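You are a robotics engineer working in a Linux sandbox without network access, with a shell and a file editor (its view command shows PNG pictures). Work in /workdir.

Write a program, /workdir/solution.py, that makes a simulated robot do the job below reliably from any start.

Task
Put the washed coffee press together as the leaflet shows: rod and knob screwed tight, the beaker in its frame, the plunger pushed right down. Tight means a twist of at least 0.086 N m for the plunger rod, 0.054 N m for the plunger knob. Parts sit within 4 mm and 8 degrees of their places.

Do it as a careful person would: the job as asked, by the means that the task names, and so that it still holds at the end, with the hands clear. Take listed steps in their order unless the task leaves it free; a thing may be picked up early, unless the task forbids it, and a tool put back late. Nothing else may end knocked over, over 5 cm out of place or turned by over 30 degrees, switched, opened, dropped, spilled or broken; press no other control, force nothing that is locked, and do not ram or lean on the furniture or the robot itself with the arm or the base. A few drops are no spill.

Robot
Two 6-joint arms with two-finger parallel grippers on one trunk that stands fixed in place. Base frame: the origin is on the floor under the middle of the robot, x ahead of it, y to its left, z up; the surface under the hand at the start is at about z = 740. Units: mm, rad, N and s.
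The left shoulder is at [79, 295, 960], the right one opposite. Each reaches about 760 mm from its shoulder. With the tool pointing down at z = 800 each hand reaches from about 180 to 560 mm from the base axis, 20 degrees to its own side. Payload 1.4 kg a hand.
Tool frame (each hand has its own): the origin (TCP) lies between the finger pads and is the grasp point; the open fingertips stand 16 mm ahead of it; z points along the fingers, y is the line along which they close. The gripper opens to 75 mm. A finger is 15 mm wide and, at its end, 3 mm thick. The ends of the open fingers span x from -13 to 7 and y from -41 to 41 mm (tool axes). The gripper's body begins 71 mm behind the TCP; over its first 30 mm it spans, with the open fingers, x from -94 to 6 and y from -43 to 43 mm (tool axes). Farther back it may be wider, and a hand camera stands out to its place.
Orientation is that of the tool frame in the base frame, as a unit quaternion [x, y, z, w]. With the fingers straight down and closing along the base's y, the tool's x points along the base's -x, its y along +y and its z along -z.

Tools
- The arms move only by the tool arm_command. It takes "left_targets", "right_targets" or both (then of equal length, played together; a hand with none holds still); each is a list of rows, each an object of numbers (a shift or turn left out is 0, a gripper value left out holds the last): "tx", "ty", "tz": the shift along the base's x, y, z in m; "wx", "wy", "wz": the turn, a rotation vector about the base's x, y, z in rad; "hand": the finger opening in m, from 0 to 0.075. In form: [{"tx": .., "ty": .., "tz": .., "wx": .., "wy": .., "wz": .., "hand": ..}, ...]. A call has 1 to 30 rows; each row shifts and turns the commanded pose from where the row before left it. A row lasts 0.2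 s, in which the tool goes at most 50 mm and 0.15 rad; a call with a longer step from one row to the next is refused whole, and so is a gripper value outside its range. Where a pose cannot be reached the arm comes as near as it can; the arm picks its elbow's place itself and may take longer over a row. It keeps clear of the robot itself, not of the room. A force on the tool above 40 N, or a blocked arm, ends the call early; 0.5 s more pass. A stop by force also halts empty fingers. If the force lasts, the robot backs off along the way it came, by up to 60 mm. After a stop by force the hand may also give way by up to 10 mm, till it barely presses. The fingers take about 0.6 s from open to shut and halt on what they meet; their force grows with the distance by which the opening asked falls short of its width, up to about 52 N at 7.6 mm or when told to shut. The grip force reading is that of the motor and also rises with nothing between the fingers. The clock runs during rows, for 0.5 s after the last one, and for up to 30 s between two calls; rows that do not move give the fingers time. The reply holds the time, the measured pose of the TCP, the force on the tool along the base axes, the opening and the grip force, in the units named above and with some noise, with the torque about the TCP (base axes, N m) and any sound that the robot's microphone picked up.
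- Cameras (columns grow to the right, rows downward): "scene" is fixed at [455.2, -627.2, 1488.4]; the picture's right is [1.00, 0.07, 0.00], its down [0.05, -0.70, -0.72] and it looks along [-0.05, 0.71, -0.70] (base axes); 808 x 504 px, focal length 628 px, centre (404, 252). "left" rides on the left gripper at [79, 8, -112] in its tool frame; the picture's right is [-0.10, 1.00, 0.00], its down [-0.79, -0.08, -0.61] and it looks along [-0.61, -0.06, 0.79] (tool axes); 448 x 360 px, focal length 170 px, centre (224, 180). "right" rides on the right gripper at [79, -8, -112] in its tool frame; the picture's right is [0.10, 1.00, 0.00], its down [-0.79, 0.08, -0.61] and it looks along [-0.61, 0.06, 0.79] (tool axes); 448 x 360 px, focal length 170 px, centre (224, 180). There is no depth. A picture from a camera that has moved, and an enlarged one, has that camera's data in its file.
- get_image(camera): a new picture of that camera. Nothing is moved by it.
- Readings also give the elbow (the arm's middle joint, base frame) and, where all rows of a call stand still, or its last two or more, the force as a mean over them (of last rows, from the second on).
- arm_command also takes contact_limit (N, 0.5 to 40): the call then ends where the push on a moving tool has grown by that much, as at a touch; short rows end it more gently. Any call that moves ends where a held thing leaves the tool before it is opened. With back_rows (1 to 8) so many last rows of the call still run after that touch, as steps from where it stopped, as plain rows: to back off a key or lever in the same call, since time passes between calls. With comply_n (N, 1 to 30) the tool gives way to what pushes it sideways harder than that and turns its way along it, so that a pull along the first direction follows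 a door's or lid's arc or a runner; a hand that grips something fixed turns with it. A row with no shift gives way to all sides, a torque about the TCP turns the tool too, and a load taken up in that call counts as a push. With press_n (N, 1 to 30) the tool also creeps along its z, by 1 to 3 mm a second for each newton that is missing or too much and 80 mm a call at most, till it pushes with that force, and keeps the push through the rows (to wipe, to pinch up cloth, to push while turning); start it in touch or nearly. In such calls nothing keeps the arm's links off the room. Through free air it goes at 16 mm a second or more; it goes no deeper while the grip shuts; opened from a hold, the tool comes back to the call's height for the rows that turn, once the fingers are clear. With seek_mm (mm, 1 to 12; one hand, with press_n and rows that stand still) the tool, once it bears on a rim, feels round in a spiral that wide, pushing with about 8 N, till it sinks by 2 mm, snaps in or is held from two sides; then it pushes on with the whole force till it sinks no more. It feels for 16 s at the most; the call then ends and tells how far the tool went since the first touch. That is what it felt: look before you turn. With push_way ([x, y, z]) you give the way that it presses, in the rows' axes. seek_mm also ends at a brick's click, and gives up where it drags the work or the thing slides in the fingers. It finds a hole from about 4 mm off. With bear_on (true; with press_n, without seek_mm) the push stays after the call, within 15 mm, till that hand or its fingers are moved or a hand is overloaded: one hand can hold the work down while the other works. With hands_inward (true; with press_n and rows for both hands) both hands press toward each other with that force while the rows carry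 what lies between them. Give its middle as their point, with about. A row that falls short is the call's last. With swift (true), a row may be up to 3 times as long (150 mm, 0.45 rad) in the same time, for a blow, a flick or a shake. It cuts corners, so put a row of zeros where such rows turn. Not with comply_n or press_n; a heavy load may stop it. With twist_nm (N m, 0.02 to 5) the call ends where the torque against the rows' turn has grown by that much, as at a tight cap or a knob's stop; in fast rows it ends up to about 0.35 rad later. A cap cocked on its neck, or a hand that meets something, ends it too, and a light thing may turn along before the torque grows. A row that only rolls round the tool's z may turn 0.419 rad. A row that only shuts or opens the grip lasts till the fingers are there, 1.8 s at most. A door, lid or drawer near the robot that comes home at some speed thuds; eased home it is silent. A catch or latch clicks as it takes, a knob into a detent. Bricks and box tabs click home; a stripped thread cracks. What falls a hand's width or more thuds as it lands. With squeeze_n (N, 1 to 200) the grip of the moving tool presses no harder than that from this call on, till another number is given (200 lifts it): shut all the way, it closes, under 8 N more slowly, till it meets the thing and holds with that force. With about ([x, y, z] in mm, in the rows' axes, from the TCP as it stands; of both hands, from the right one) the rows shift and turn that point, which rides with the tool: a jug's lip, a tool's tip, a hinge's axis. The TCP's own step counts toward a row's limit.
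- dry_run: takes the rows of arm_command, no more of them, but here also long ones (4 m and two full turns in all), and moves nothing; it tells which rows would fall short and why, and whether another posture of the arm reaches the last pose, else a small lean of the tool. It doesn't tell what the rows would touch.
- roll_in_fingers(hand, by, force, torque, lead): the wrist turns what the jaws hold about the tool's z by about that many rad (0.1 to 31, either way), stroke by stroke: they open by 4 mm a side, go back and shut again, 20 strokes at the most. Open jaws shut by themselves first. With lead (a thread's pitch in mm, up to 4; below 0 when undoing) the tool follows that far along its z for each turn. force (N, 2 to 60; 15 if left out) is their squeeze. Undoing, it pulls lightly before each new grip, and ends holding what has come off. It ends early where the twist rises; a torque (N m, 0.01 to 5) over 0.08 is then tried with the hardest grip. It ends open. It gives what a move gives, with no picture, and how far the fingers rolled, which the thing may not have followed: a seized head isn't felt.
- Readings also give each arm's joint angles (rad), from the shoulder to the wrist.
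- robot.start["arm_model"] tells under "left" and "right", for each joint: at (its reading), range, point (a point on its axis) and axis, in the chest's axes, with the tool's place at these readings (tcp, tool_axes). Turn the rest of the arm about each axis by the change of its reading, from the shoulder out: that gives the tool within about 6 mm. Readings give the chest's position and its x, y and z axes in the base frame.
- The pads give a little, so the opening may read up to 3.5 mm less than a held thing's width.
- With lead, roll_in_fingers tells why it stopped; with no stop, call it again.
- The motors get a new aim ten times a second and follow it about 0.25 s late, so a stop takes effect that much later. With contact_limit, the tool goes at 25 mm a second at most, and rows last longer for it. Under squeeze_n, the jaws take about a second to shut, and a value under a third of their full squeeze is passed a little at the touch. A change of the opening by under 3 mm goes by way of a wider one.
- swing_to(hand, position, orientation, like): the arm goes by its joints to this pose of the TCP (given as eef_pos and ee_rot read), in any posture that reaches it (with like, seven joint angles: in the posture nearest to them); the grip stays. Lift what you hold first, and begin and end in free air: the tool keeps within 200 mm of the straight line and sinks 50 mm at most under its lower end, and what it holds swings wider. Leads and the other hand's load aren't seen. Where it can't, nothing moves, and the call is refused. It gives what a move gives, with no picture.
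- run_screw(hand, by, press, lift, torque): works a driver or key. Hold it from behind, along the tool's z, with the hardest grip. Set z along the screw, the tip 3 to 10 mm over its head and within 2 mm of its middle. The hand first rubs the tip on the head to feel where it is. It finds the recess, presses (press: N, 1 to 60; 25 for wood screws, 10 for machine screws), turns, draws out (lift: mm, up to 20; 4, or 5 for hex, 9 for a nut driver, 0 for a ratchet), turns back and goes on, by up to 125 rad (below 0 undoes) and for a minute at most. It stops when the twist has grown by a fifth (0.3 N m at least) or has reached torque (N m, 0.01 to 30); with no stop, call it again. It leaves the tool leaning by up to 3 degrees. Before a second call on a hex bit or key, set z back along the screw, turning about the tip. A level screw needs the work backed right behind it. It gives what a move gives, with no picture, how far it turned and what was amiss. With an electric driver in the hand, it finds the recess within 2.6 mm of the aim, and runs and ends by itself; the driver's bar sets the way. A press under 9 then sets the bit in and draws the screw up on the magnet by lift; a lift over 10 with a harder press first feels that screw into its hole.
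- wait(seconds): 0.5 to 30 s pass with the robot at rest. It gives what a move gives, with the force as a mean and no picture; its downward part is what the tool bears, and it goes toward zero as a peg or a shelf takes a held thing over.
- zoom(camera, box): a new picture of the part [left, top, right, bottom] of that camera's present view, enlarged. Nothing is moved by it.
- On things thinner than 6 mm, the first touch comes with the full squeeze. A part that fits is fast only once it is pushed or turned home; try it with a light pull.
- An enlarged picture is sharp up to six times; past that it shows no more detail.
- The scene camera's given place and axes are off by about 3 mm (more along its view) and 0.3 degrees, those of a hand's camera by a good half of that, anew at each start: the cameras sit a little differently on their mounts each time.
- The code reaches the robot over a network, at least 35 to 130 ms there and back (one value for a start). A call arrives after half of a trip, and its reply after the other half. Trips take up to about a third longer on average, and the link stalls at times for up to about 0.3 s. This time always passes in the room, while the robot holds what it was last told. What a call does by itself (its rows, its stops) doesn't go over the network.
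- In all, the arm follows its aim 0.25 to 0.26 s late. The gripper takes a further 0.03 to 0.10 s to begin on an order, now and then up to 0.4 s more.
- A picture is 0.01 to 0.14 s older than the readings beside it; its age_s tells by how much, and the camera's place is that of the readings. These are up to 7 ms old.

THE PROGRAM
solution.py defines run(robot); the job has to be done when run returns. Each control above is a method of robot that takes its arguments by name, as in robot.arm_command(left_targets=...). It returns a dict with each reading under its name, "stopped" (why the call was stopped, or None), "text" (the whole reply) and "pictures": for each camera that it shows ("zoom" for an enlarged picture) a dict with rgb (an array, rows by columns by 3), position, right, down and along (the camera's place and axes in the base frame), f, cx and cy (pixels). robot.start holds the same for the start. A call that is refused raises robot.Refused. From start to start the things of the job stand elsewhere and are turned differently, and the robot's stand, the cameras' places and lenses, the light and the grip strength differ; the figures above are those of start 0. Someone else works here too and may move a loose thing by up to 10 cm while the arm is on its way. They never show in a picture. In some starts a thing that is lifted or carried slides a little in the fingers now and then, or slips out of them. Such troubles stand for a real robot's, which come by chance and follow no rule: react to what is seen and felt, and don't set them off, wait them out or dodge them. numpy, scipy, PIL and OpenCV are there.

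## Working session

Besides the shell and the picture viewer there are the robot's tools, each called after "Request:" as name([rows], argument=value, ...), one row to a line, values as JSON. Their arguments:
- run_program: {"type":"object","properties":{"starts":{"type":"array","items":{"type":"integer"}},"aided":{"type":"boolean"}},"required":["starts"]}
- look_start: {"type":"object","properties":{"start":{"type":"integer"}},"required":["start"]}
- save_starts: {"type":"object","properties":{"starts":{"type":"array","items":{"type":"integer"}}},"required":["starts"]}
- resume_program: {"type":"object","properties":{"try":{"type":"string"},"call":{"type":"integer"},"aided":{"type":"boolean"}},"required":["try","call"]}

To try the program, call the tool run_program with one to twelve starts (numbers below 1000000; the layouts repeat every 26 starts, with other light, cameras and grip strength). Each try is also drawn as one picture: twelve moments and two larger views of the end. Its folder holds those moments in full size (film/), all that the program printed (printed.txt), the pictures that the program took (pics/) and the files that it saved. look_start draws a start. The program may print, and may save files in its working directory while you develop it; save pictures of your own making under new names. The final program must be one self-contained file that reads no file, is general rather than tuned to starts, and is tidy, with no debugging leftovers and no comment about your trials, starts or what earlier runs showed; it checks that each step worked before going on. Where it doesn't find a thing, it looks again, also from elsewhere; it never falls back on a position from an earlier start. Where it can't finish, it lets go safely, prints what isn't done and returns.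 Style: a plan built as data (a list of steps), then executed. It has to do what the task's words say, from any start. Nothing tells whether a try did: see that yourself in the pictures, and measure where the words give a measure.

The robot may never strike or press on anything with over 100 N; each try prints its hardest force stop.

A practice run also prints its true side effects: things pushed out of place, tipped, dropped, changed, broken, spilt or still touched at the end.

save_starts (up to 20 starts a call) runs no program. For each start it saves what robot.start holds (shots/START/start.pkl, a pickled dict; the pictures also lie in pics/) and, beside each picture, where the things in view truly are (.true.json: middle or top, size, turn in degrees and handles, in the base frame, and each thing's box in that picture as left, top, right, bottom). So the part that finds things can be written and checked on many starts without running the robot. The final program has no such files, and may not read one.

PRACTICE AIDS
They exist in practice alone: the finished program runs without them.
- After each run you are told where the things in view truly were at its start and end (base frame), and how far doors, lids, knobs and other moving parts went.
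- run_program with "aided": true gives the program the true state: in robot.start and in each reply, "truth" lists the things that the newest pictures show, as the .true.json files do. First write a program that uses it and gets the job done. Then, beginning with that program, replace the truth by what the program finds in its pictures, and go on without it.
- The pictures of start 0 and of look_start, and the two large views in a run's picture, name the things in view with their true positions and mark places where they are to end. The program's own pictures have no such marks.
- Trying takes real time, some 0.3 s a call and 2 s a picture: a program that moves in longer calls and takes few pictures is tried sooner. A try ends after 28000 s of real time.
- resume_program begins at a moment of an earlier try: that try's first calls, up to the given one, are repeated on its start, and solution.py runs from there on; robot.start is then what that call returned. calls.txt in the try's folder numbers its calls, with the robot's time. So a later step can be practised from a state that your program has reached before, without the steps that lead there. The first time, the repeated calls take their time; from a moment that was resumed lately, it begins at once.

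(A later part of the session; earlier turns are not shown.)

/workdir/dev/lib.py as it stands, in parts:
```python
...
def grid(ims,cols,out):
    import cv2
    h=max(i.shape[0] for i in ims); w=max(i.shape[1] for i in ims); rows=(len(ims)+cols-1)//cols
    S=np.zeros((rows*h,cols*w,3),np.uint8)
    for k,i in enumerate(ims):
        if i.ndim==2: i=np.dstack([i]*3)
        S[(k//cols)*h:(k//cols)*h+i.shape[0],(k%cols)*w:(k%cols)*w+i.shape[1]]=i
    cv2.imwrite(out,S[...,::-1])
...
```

Request:
run_program(starts=[0,2,3,7,8,9], aided=true)

```text
start 0: the program ran to its end; ended at 75 s after 71 calls; force stops 0; side effects: none; picture: runs/009_start0/film.png
truly, at the start (base frame, mm): cross plate middle [410.0, -49.0, 749.0], turned -40.0 degrees; mesh disc middle [283.0, 26.0, 759.0], turned -48.0 degrees; spring plate middle [354.0, 90.0, 760.0], turned -48.0 degrees; press lid middle [450.0, -192.0, 759.0], turned 143.0 degrees; glass beaker middle [654.0, 23.0, 799.0], turned 171.0 degrees; press frame middle [494.0, 72.0, 793.0], turned 39.0 degrees; plunger rod middle [413.0, 143.0, 822.0], turned -138.0 degrees; plunger knob middle [494.0, -112.0, 752.0], turned 78.0 degrees; drying board middle [343.0, 80.0, 749.0], turned -48.0 degrees; leaflet middle [549.0, 326.0, 873.0], turned -49.0 degrees; pizza box lid flap middle [182.0, 292.0, 741.0], turned to 0.0 degrees (shut 90.0, open 0.0); pizza box left lid wing middle [181.0, 447.0, 741.0], turned to 0.0 degrees (shut 90.0, open 0.0); pizza box lid middle [101.0, 372.0, 741.0], turned to 0.0 degrees (shut 90.0, open 0.0)
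truly, at the end (base frame, mm): cross plate middle [410.0, -49.0, 749.0], turned -40.0 degrees; mesh disc middle [283.0, 26.0, 759.0], turned -48.0 degrees; spring plate middle [354.0, 90.0, 760.0], turned -48.0 degrees; press lid middle [450.0, -192.0, 759.0], turned 143.0 degrees; glass beaker middle [654.0, 23.0, 799.0], turned 171.0 degrees; press frame middle [494.0, 72.0, 793.0], turned 39.0 degrees; plunger rod middle [413.0, 143.0, 822.0], turned -138.0 degrees; plunger knob middle [494.0, -112.0, 752.0], turned 78.0 degrees; pizza box left lid wing middle [181.0, 447.0, 741.0], turned to 0.0 degrees (shut 90.0, open 0.0); pizza box lid middle [101.0, 372.0, 741.0], turned to 0.0 degrees (shut 90.0, open 0.0); leaflet middle [144.0, 738.0, 873.0], turned -45.0 degrees; pizza box left side middle [15.0, 625.0, 741.0], turned to 0.0 degrees (shut 90.0, open 0.0); pizza box lid flap middle [182.0, 292.0, 741.0], turned to 0.0 degrees (shut 90.0, open 0.0); pizza box middle [-68.0, 542.0, 741.0], turned -135.0 degrees; pizza box right side middle [-152.0, 458.0, 741.0], turned to 0.0 degrees (shut 90.0, open 0.0); pizza box front wall middle [-154.0, 628.0, 741.0], turned to -0.0 degrees (shut 90.0, open 0.0)
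truly, parts that move: pizza box lid flap turns from 90 (shut) to 0 (open) degrees: 0 at the start, 0 to 0 on the way, 0 at the end; pizza box left lid wing turns from 90 (shut) to 0 (open) degrees: 0 at the start, 0 to 0 on the way, 0 at the end; pizza box lid turns from 90 (shut) to 0 (open) degrees: 0 at the start, 0 to 0 on the way, 0 at the end; pizza box right side turns from 90 (shut) to 0 (open) degrees: 0 at the start, 0 to 0 on the way, 0 at the end; pizza box front wall turns from 90 (shut) to 0 (open) degrees: -0 at the start, -0 to -0 on the way, -0 at the end; pizza box left side turns from 90 (shut) to 0 (open) degrees: 0 at the start, 0 to 0 on the way, 0 at the end

start 2: the program ran to its end; ended at 74 s after 71 calls; force stops 0; side effects: none; picture: runs/009_start2/film.png
truly, at the start (base frame, mm): cross plate middle [309.0, -169.0, 749.0], turned 162.0 degrees; mesh disc middle [347.0, -23.0, 759.0], turned -76.0 degrees; spring plate middle [439.0, 0.0, 760.0], turned -76.0 degrees; press lid middle [329.0, -351.0, 759.0], turned -73.0 degrees; glass beaker middle [460.0, -315.0, 799.0], turned 28.0 degrees; press frame middle [508.0, -183.0, 793.0], turned 178.0 degrees; plunger rod middle [517.0, 19.0, 822.0], turned -166.0 degrees; plunger knob middle [384.0, -118.0, 752.0], turned -70.0 degrees; drying board middle [425.0, -4.0, 749.0], turned -76.0 degrees; pizza box lid flap middle [435.0, 227.0, 741.0], turned to 0.0 degrees (shut 90.0, open 0.0); tea towel middle [386.0, -557.0, 757.0]; pizza box right lid wing middle [326.0, 337.0, 741.0], turned to 0.0 degrees (shut 90.0, open 0.0); pizza box lid middle [435.0, 341.0, 741.0], turned to 0.0 degrees (shut 90.0, open 0.0)
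truly, at the end (base frame, mm): cross plate middle [309.0, -169.0, 749.0], turned 162.0 degrees; mesh disc middle [347.0, -23.0, 759.0], turned -76.0 degrees; spring plate middle [439.0, 0.0, 760.0], turned -76.0 degrees; press lid middle [329.0, -351.0, 759.0], turned -73.0 degrees; glass beaker middle [460.0, -315.0, 799.0], turned 28.0 degrees; press frame middle [508.0, -183.0, 793.0], turned 178.0 degrees; plunger rod middle [517.0, 19.0, 822.0], turned -166.0 degrees; plunger knob middle [384.0, -118.0, 752.0], turned -70.0 degrees; pizza box right back ear middle [317.0, 460.0, 741.0], turned to 0.0 degrees (shut 90.0, open 0.0); pizza box right side middle [317.0, 581.0, 741.0], turned to 0.0 degrees (shut 90.0, open 0.0); tea towel middle [386.0, -557.0, 757.0]; pizza box right lid wing middle [326.0, 337.0, 741.0], turned to 0.0 degrees (shut 90.0, open 0.0); pizza box back wall middle [435.0, 459.0, 741.0], turned to -0.0 degrees (shut 90.0, open 0.0); pizza box right front ear middle [318.0, 703.0, 741.0], turned to -0.0 degrees (shut 90.0, open 0.0); pizza box middle [435.0, 581.0, 741.0], turned 180.0 degrees; pizza box lid middle [435.0, 341.0, 741.0], turned to 0.0 degrees (shut 90.0, open 0.0)
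truly, parts that move: pizza box lid flap turns from 90 (shut) to 0 (open) degrees: 0 at the start, 0 to 0 on the way, 0 at the end; pizza box right lid wing turns from 90 (shut) to 0 (open) degrees: 0 at the start, 0 to 0 on the way, 0 at the end; pizza box lid turns from 90 (shut) to 0 (open) degrees: 0 at the start, 0 to 0 on the way, 0 at the end; pizza box right back ear turns from 90 (shut) to 0 (open) degrees: 0 at the start, 0 to 0 on the way, 0 at the end; pizza box right side turns from 90 (shut) to 0 (open) degrees: 0 at the start, 0 to 0 on the way, 0 at the end; pizza box back wall turns from 90 (shut) to 0 (open) degrees: -0 at the start, -0 to -0 on the way, -0 at the end; pizza box right front ear turns from 90 (shut) to 0 (open) degrees: -0 at the start, -0 to -0 on the way, -0 at the end; pizza box left lid wing turns from 90 (shut) to 0 (open) degrees: 0 at the start, 0 to 0 on the way, 0 at the end

start 3: the program ran to its end; ended at 73 s after 71 calls; force stops 0; side effects: none; picture: runs/009_start3/film.png
truly, at the start (base frame, mm): cross plate middle [355.0, 7.0, 749.0], turned 165.0 degrees; mesh disc middle [407.0, 212.0, 759.0], turned -90.0 degrees; spring plate middle [502.0, 212.0, 760.0], turned -90.0 degrees; press lid middle [285.0, -102.0, 759.0], turned 25.0 degrees; glass beaker middle [564.0, -132.0, 799.0], turned -16.0 degrees; press frame middle [478.0, 22.0, 793.0], turned -114.0 degrees; plunger rod middle [582.0, 213.0, 822.0], turned -180.0 degrees; plunger knob middle [435.0, -187.0, 752.0], turned -163.0 degrees; tea towel middle [386.0, -407.0, 757.0]; drying board middle [487.0, 212.0, 749.0], turned -90.0 degrees; pizza box lid flap middle [435.0, 377.0, 741.0], turned to 0.0 degrees (shut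 90.0, open 0.0); pizza box right lid wing middle [326.0, 487.0, 741.0], turned to 0.0 degrees (shut 90.0, open 0.0); yellow napkin middle [627.0, -411.0, 755.0]; pizza box lid middle [435.0, 491.0, 741.0], turned to 0.0 degrees (shut 90.0, open 0.0)
truly, at the end (base frame, mm): cross plate middle [355.0, 7.0, 749.0], turned 165.0 degrees; mesh disc middle [407.0, 212.0, 759.0], turned -90.0 degrees; spring plate middle [502.0, 212.0, 760.0], turned -90.0 degrees; press lid middle [285.0, -102.0, 759.0], turned 25.0 degrees; glass beaker middle [564.0, -132.0, 799.0], turned -16.0 degrees; press frame middle [478.0, 22.0, 793.0], turned -114.0 degrees; plunger rod middle [582.0, 213.0, 822.0], turned -180.0 degrees; plunger knob middle [435.0, -187.0, 752.0], turned -163.0 degrees; pizza box right lid wing middle [326.0, 487.0, 741.0], turned to 0.0 degrees (shut 90.0, open 0.0); pizza box right back ear middle [318.0, 610.0, 741.0], turned to 0.0 degrees (shut 90.0, open 0.0); tea towel middle [386.0, -407.0, 757.0]; pizza box lid middle [435.0, 491.0, 741.0], turned to 0.0 degrees (shut 90.0, open 0.0); pizza box right side middle [317.0, 731.0, 741.0], turned to 0.0 degrees (shut 90.0, open 0.0); pizza box back wall middle [435.0, 609.0, 741.0], turned to -0.0 degrees (shut 90.0, open 0.0); pizza box lid flap middle [435.0, 377.0, 741.0], turned to 0.0 degrees (shut 90.0, open 0.0); pizza box middle [435.0, 731.0, 741.0], turned 180.0 degrees
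truly, parts that move: pizza box lid flap turns from 90 (shut) to 0 (open) degrees: 0 at the start, 0 to 0 on the way, 0 at the end; pizza box right lid wing turns from 90 (shut) to 0 (open) degrees: 0 at the start, 0 to 0 on the way, 0 at the end; pizza box lid turns from 90 (shut) to 0 (open) degrees: 0 at the start, 0 to 0 on the way, 0 at the end; pizza box right back ear turns from 90 (shut) to 0 (open) degrees: 0 at the start, 0 to 0 on the way, 0 at the end; pizza box right side turns from 90 (shut) to 0 (open) degrees: 0 at the start, 0 to 0 on the way, 0 at the end; pizza box back wall turns from 90 (shut) to 0 (open) degrees: -0 at the start, -0 to -0 on the way, -0 at the end; pizza box left lid wing turns from 90 (shut) to 0 (open) degrees: 0 at the start, 0 to 0 on the way, 0 at the end

start 7: the program ran to its end; ended at 77 s after 71 calls; force stops 0; side effects: none; picture: runs/009_start7/film.png
truly, at the start (base frame, mm): cross plate middle [533.0, 59.0, 749.0], turned 79.0 degrees; mesh disc middle [411.0, 187.0, 759.0], turned -72.0 degrees; spring plate middle [501.0, 217.0, 760.0], turned -72.0 degrees; press lid middle [339.0, -18.0, 759.0], turned -12.0 degrees; glass beaker middle [486.0, -180.0, 799.0], turned -85.0 degrees; press frame middle [526.0, -37.0, 793.0], turned -173.0 degrees; plunger rod middle [576.0, 242.0, 822.0], turned -162.0 degrees; plunger knob middle [328.0, -106.0, 752.0], turned 116.0 degrees; tea towel middle [436.0, -407.0, 757.0]; drying board middle [486.0, 212.0, 749.0], turned -72.0 degrees; pizza box lid flap middle [485.0, 377.0, 741.0], turned to 0.0 degrees (shut 90.0, open 0.0); pizza box right lid wing middle [376.0, 487.0, 741.0], turned to 0.0 degrees (shut 90.0, open 0.0)
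truly, at the end (base frame, mm): cross plate middle [533.0, 59.0, 749.0], turned 79.0 degrees; mesh disc middle [411.0, 187.0, 759.0], turned -72.0 degrees; spring plate middle [501.0, 217.0, 760.0], turned -72.0 degrees; press lid middle [339.0, -18.0, 759.0], turned -12.0 degrees; glass beaker middle [486.0, -180.0, 799.0], turned -85.0 degrees; press frame middle [526.0, -37.0, 793.0], turned -173.0 degrees; plunger rod middle [576.0, 242.0, 822.0], turned -162.0 degrees; plunger knob middle [328.0, -106.0, 752.0], turned 116.0 degrees; pizza box right lid wing middle [376.0, 487.0, 741.0], turned to 0.0 degrees (shut 90.0, open 0.0); pizza box right back ear middle [368.0, 610.0, 741.0], turned to 0.0 degrees (shut 90.0, open 0.0); tea towel middle [436.0, -407.0, 757.0]; pizza box right side middle [367.0, 731.0, 741.0], turned to 0.0 degrees (shut 90.0, open 0.0); pizza box lid middle [485.0, 491.0, 741.0], turned to 0.0 degrees (shut 90.0, open 0.0); pizza box back wall middle [485.0, 609.0, 741.0], turned to -0.0 degrees (shut 90.0, open 0.0); pizza box lid flap middle [485.0, 377.0, 741.0], turned to 0.0 degrees (shut 90.0, open 0.0)
truly, parts that move: pizza box lid flap turns from 90 (shut) to 0 (open) degrees: 0 at the start, 0 to 0 on the way, 0 at the end; pizza box right lid wing turns from 90 (shut) to 0 (open) degrees: 0 at the start, 0 to 0 on the way, 0 at the end; pizza box right back ear turns from 90 (shut) to 0 (open) degrees: 0 at the start, 0 to 0 on the way, 0 at the end; pizza box lid turns from 90 (shut) to 0 (open) degrees: 0 at the start, 0 to 0 on the way, 0 at the end; pizza box right side turns from 90 (shut) to 0 (open) degrees: 0 at the start, 0 to 0 on the way, 0 at the end; pizza box back wall turns from 90 (shut) to 0 (open) degrees: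 -0 at the start, -0 to -0 on the way, -0 at the end; pizza box left lid wing turns from 90 (shut) to 0 (open) degrees: 0 at the start, 0 to 0 on the way, 0 at the end

start 8: the program ran to its end; ended at 75 s after 71 calls; force stops 0; side effects: none; picture: runs/009_start8/film.png
truly, at the start (base frame, mm): cross plate middle [437.0, 20.0, 749.0], turned -20.0 degrees; mesh disc middle [445.0, 174.0, 759.0], turned -72.0 degrees; spring plate middle [536.0, 202.0, 760.0], turned -72.0 degrees; press lid middle [593.0, 29.0, 759.0], turned 166.0 degrees; glass beaker middle [479.0, -200.0, 799.0], turned -26.0 degrees; press frame middle [600.0, -95.0, 793.0], turned 172.0 degrees; plunger rod middle [612.0, 227.0, 822.0], turned -162.0 degrees; plunger knob middle [494.0, -57.0, 752.0], turned 128.0 degrees; pizza box right lid wing middle [426.0, 487.0, 741.0], turned to 0.0 degrees (shut 90.0, open 0.0); pizza box right back ear middle [418.0, 610.0, 741.0], turned to 0.0 degrees (shut 90.0, open 0.0); pizza box lid middle [535.0, 491.0, 741.0], turned to 0.0 degrees (shut 90.0, open 0.0); pizza box lid flap middle [535.0, 377.0, 741.0], turned to 0.0 degrees (shut 90.0, open 0.0); tea towel middle [486.0, -407.0, 757.0]; pizza box right side middle [417.0, 731.0, 741.0], turned to 0.0 degrees (shut 90.0, open 0.0); pizza box back wall middle [535.0, 609.0, 741.0], turned to -0.0 degrees (shut 90.0, open 0.0)
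truly, at the end (base frame, mm): cross plate middle [437.0, 20.0, 749.0], turned -20.0 degrees; mesh disc middle [445.0, 174.0, 759.0], turned -72.0 degrees; spring plate middle [536.0, 202.0, 760.0], turned -72.0 degrees; press lid middle [593.0, 29.0, 759.0], turned 166.0 degrees; glass beaker middle [479.0, -200.0, 799.0], turned -26.0 degrees; press frame middle [600.0, -95.0, 793.0], turned 172.0 degrees; plunger rod middle [612.0, 227.0, 822.0], turned -162.0 degrees; plunger knob middle [494.0, -57.0, 752.0], turned 128.0 degrees; pizza box right lid wing middle [426.0, 487.0, 741.0], turned to 0.0 degrees (shut 90.0, open 0.0); pizza box right back ear middle [418.0, 610.0, 741.0], turned to 0.0 degrees (shut 90.0, open 0.0); tea towel middle [486.0, -407.0, 757.0]; pizza box right side middle [417.0, 731.0, 741.0], turned to 0.0 degrees (shut 90.0, open 0.0); pizza box lid middle [535.0, 491.0, 741.0], turned to 0.0 degrees (shut 90.0, open 0.0)
truly, parts that move: pizza box right lid wing turns from 90 (shut) to 0 (open) degrees: 0 at the start, 0 to 0 on the way, 0 at the end; pizza box right back ear turns from 90 (shut) to 0 (open) degrees: 0 at the start, 0 to 0 on the way, 0 at the end; pizza box lid turns from 90 (shut) to 0 (open) degrees: 0 at the start, 0 to 0 on the way, 0 at the end; pizza box lid flap turns from 90 (shut) to 0 (open) degrees: 0 at the start, 0 to 0 on the way, 0 at the end; pizza box right side turns from 90 (shut) to 0 (open) degrees: 0 at the start, 0 to 0 on the way, 0 at the end; pizza box back wall turns from 90 (shut) to 0 (open) degrees: -0 at the start, -0 to -0 on the way, -0 at the end; pizza box left lid wing turns from 90 (shut) to 0 (open) degrees: 0 at the start, 0 to 0 on the way, 0 at the end

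start 9: the program ran to its end; ended at 73 s after 71 calls; force stops 0; side effects: none; picture: runs/009_start9/film.png
truly, at the start (base frame, mm): cross plate middle [497.0, -71.0, 749.0], turned -103.0 degrees; mesh disc middle [356.0, 34.0, 759.0], turned -81.0 degrees; spring plate middle [450.0, 49.0, 760.0], turned -81.0 degrees; press lid middle [381.0, -90.0, 759.0], turned -64.0 degrees; glass beaker middle [309.0, -273.0, 799.0], turned -98.0 degrees; press frame middle [462.0, -249.0, 793.0], turned 116.0 degrees; plunger rod middle [529.0, 61.0, 822.0], turned -171.0 degrees; plunger knob middle [408.0, -371.0, 752.0], turned 105.0 degrees; drying board middle [435.0, 47.0, 749.0], turned -81.0 degrees; pizza box lid flap middle [435.0, 227.0, 741.0], turned to 0.0 degrees (shut 90.0, open 0.0); pizza box right lid wing middle [326.0, 337.0, 741.0], turned to 0.0 degrees (shut 90.0, open 0.0); pizza box lid middle [435.0, 341.0, 741.0], turned to 0.0 degrees (shut 90.0, open 0.0); tea towel middle [386.0, -557.0, 757.0]
truly, at the end (base frame, mm): cross plate middle [497.0, -71.0, 749.0], turned -103.0 degrees; mesh disc middle [356.0, 34.0, 759.0], turned -81.0 degrees; spring plate middle [450.0, 49.0, 760.0], turned -81.0 degrees; press lid middle [381.0, -90.0, 759.0], turned -64.0 degrees; glass beaker middle [309.0, -273.0, 799.0], turned -98.0 degrees; press frame middle [462.0, -249.0, 793.0], turned 116.0 degrees; plunger rod middle [529.0, 61.0, 822.0], turned -171.0 degrees; plunger knob middle [408.0, -371.0, 752.0], turned 105.0 degrees; pizza box right back ear middle [317.0, 460.0, 741.0], turned to 0.0 degrees (shut 90.0, open 0.0); pizza box right side middle [317.0, 581.0, 741.0], turned to 0.0 degrees (shut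 90.0, open 0.0); tea towel middle [386.0, -557.0, 757.0]; pizza box right lid wing middle [326.0, 337.0, 741.0], turned to 0.0 degrees (shut 90.0, open 0.0); pizza box back wall middle [435.0, 459.0, 741.0], turned to -0.0 degrees (shut 90.0, open 0.0); pizza box middle [435.0, 581.0, 741.0], turned 180.0 degrees; pizza box lid middle [435.0, 341.0, 741.0], turned to 0.0 degrees (shut 90.0, open 0.0); pizza box front wall middle [435.0, 703.0, 741.0], turned to -0.0 degrees (shut 90.0, open 0.0)
truly, parts that move: pizza box lid flap turns from 90 (shut) to 0 (open) degrees: 0 at the start, 0 to 0 on the way, 0 at the end; pizza box right lid wing turns from 90 (shut) to 0 (open) degrees: 0 at the start, 0 to 0 on the way, 0 at the end; pizza box lid turns from 90 (shut) to 0 (open) degrees: 0 at the start, 0 to 0 on the way, 0 at the end; pizza box right back ear turns from 90 (shut) to 0 (open) degrees: 0 at the start, 0 to 0 on the way, 0 at the end; pizza box right side turns from 90 (shut) to 0 (open) degrees: 0 at the start, 0 to 0 on the way, 0 at the end; pizza box back wall turns from 90 (shut) to 0 (open) degrees: -0 at the start, -0 to -0 on the way, -0 at the end; pizza box left lid wing turns from 90 (shut) to 0 (open) degrees: 0 at the start, 0 to 0 on the way, 0 at the end; pizza box left back ear turns from 90 (shut) to 0 (open) degrees: 0 at the start, 0 to 0 on the way, 0 at the end
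```

```bash
cd /workdir; ls runs; python3 - <<'EOF'
import sys,glob; sys.path.insert(0,'dev')
from lib import *
ims=[]
for f in sorted(glob.glob('runs/*/log.pkl'))[-6:]:
    st,log,shots=pickle.load(open(f,'rb')); ims.append(shots[0]['pic']['rgb']); print(f,shots[0]['pic']['f'])
grid(ims,2,'tmp/a.png')
EOF
```

```text
002_start0
003_start4
004_start3
005_start4
006_start12
007_start12
008_start7
009_start0
009_start2
009_start3
009_start7
009_start8
009_start9
runs/009_start0/log.pkl 851.3
runs/009_start2/log.pkl 1384.7
runs/009_start3/log.pkl 1366.3
runs/009_start7/log.pkl 625.5
runs/009_start8/log.pkl 1046.3
runs/009_start9/log.pkl 918.5
```

View /workdir/tmp/a.png

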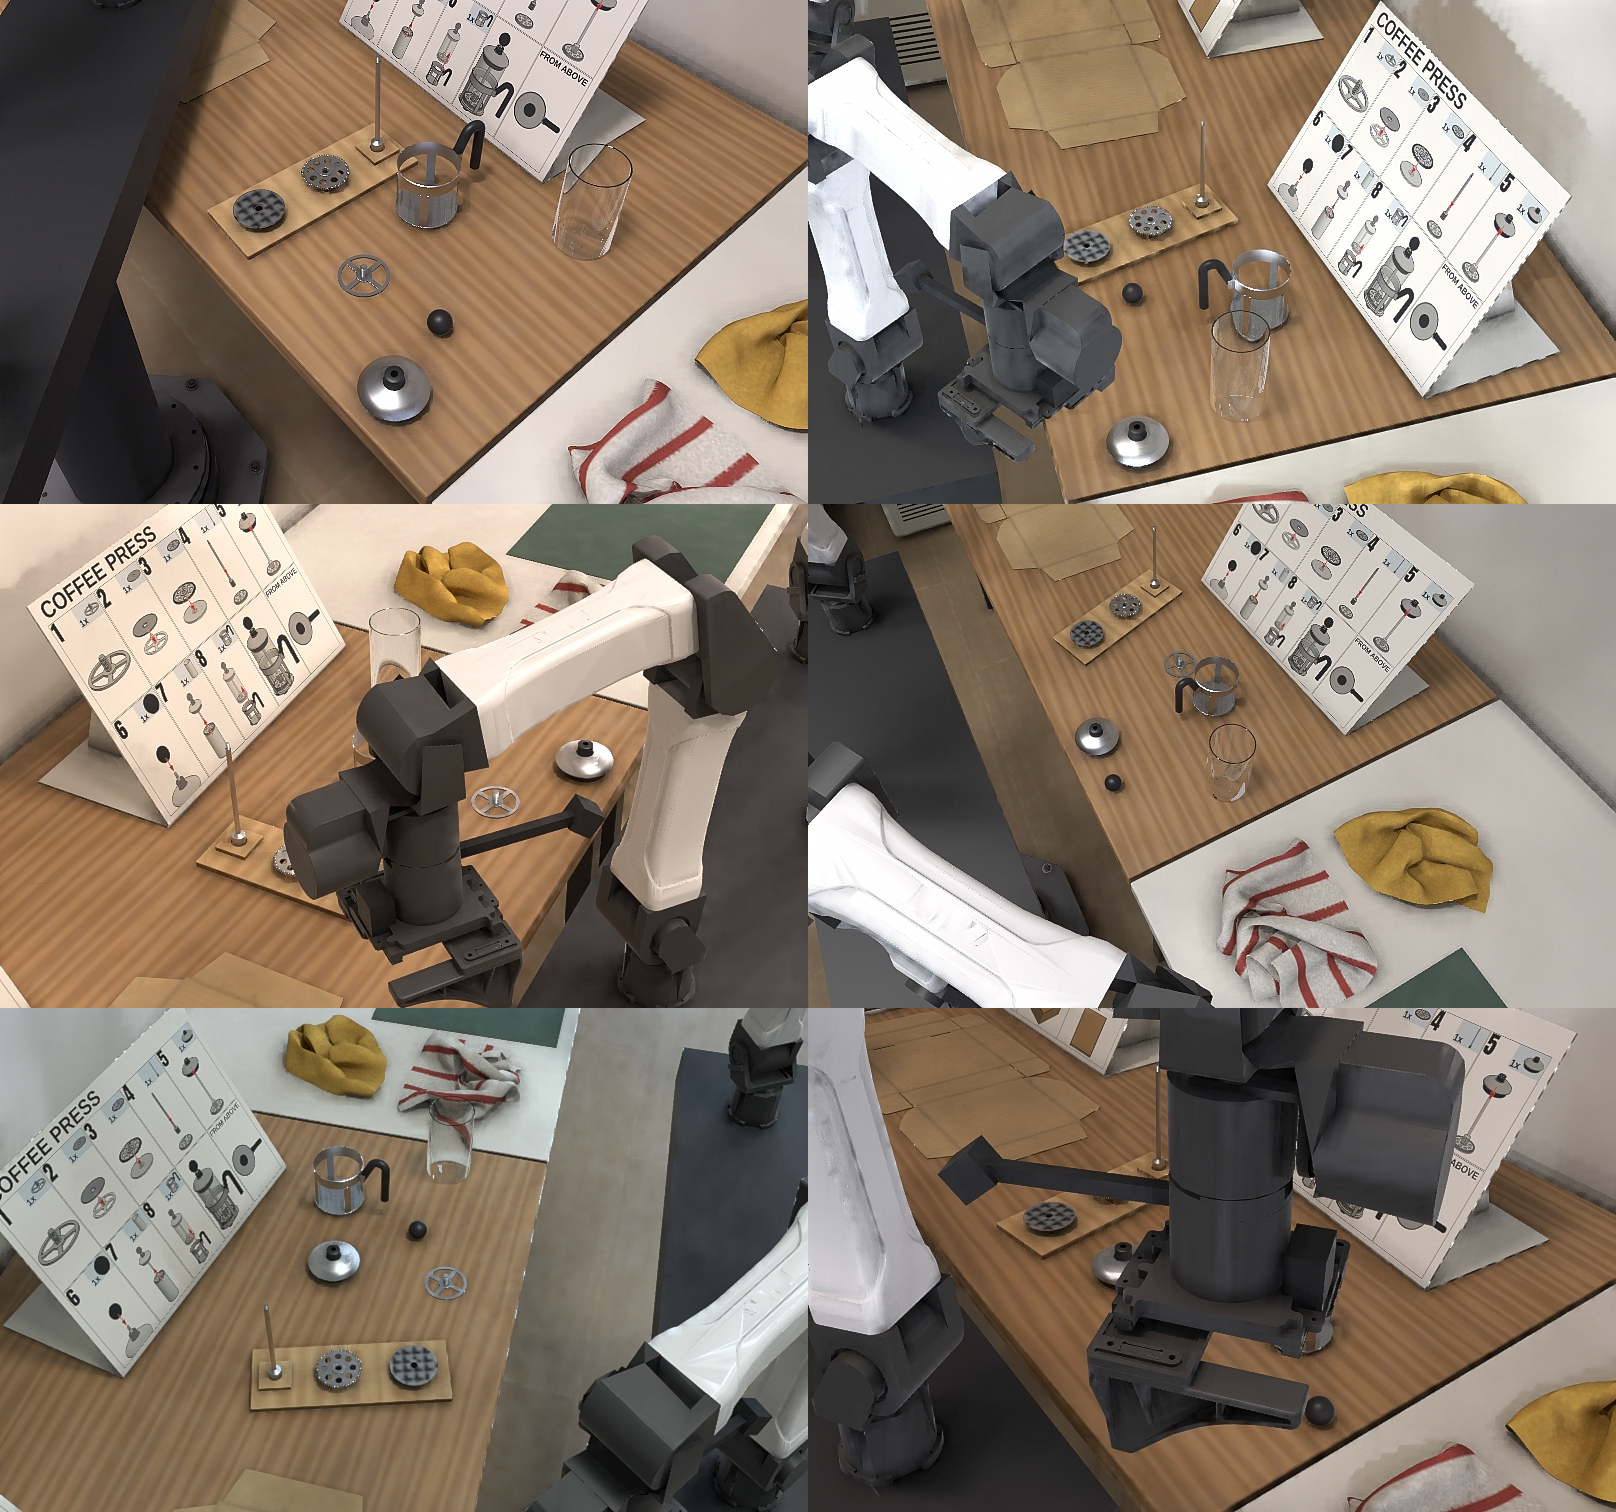

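```bash
cd /workdir; python3 - <<'EOF'
import sys,glob; sys.path.insert(0,'dev')
from lib import *
ims=[]
for s in [0,8,9]:
    st,log,shots=pickle.load(open(f'runs/009_start{s}/log.pkl','rb'))
    for side in ['left','right']:
        ims+= [x['pic']['rgb'] for x in shots if x['side']==side and x['tag']=='v0']
grid(ims,4,'tmp/a.png')
EOF
```

```text
(no output)
```

View /workdir/tmp/a.png

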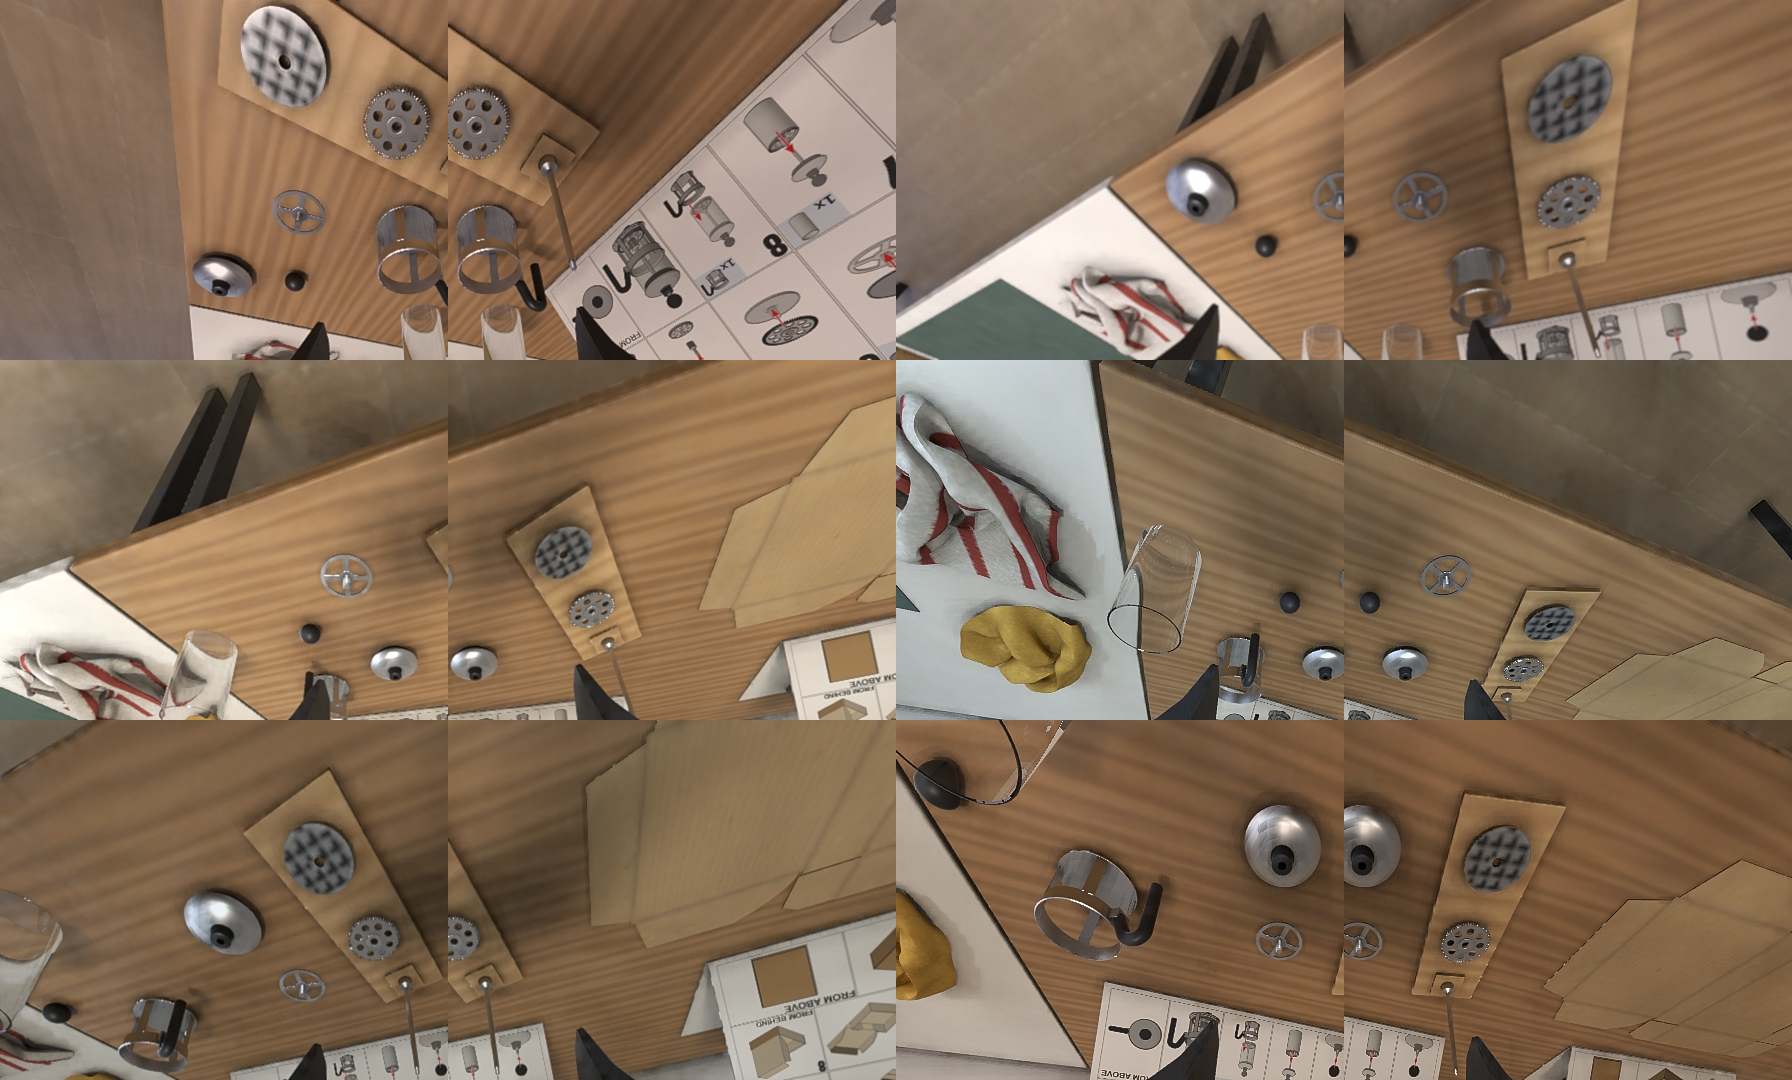

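```bash
cd /workdir; cat > dev/data.py <<'EOF'
import pickle, glob, numpy as np, cv2, sys
sys.path.insert(0,'/workdir/dev')
from lib import *
def load(s): return pickle.load(open(f'/workdir/runs/009_start{s}/log.pkl','rb'))
STARTS=[0,2,3,7,8,9]
EOF
python3 - <<'EOF'
import sys; sys.path.insert(0,'dev')
from data import *
ims=[]
for s in STARTS:
    st,log,shots=load(s)
    for side in ['left','right']:
        x=[x for x in shots if x['side']==side and x['tag']=='v0'][0 if side=='left' else 1]
        f=cv2.GaussianBlur(x['pic']['rgb'].astype(np.float32),(0,0),1)+8
        c=np.log(f[...,0]/f[...,2]); g=np.log(f[...,1]**2/f[...,0]/f[...,2])
        h,b=np.histogram(c,np.arange(-.4,1.3,.05))
        print(s,side,' '.join('%2d'%v for v in np.round(h/h.sum()*100)), 'L',np.median(f.mean(2)[c>0.5]).round())
        ims.append(np.clip((c+.3)/1.4*255,0,255).astype(np.uint8))
grid(ims[:8],4,'tmp/a.png')
EOF
```

```text
0 left  0  0  0  0  0  0  0  0  1  5  5  3  4  6 10 19  3  5 12 15 10  1  0  0  0  0  0  0  0  0  0  0  0 L 126.0
0 right  0  0  0  0  0  0  0  0  3 10  3  1  1  1  1  3  1  4 23 38 10  0  0  0  0  0  0  0  0  0  0  0  0 L 114.0
2 left  0  0  0  0  0  0  2  3  2  2  1  3  3  1  3  8 18 40 11  1  0  0  0  0  0  0  0  0  0  0  0  0  0 L 107.0
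2 right  0  0  0  0  0  0  2  4  1  1  0  0  0  0  1  8 17 32 31  1  0  0  0  0  0  0  0  0  0  0  0  0  0 L 123.0
3 left  0  0  0  0  0  0  0  1  2  1 15  4  3  1  1  1  1  1  6 34 22  1  0  0  0  0  0  1  1  0  0  0  0 L 130.0
3 right  0  0  0  0  0  0  0  0  0  1  7  2  1  1  1  1  1  2  9 29 42  4  0  0  0  0  0  0  0  0  0  0  0 L 118.0
7 left  0  0  0  0  0  1  2  1  9 10  2  2  3 10  6  2  1 11 30  8  1  0  0  0  0  0  0  0  0  0  0  0  0 L 130.0
7 right  0  0  0  0  0  0  0  0  1  4  3  1  1  1  0  2 13  7 10 30 25  2  0  0  0  0  0  0  0  0  0  0  0 L 116.0
8 left  0  0  0  0  0  0  0  1  1  6  5  4  3 11 15  6  5  2 10 23  5  1  0  0  0  0  0  0  0  0  0  0  0 L 136.0
8 right  0  0  0  0  0  0  1  1  1  1  0  0  1 19 20  8  7 24 15  1  0  0  0  0  0  0  0  0  0  0  0  0  0 L 108.0
9 left  0  0  0  0  0  0  0  2  3  7  3  1  1  2  1  2  4 13 42 17  1  0  0  0  0  0  0  0  0  0  0  0  0 L 99.0
9 right  0  0  0  0  0  0  0  0  0  1  5  4  1  0  0  0  0  1  2 20 16 43  6  0  0  0  0  0  0  0  0  0  0 L 97.0
```

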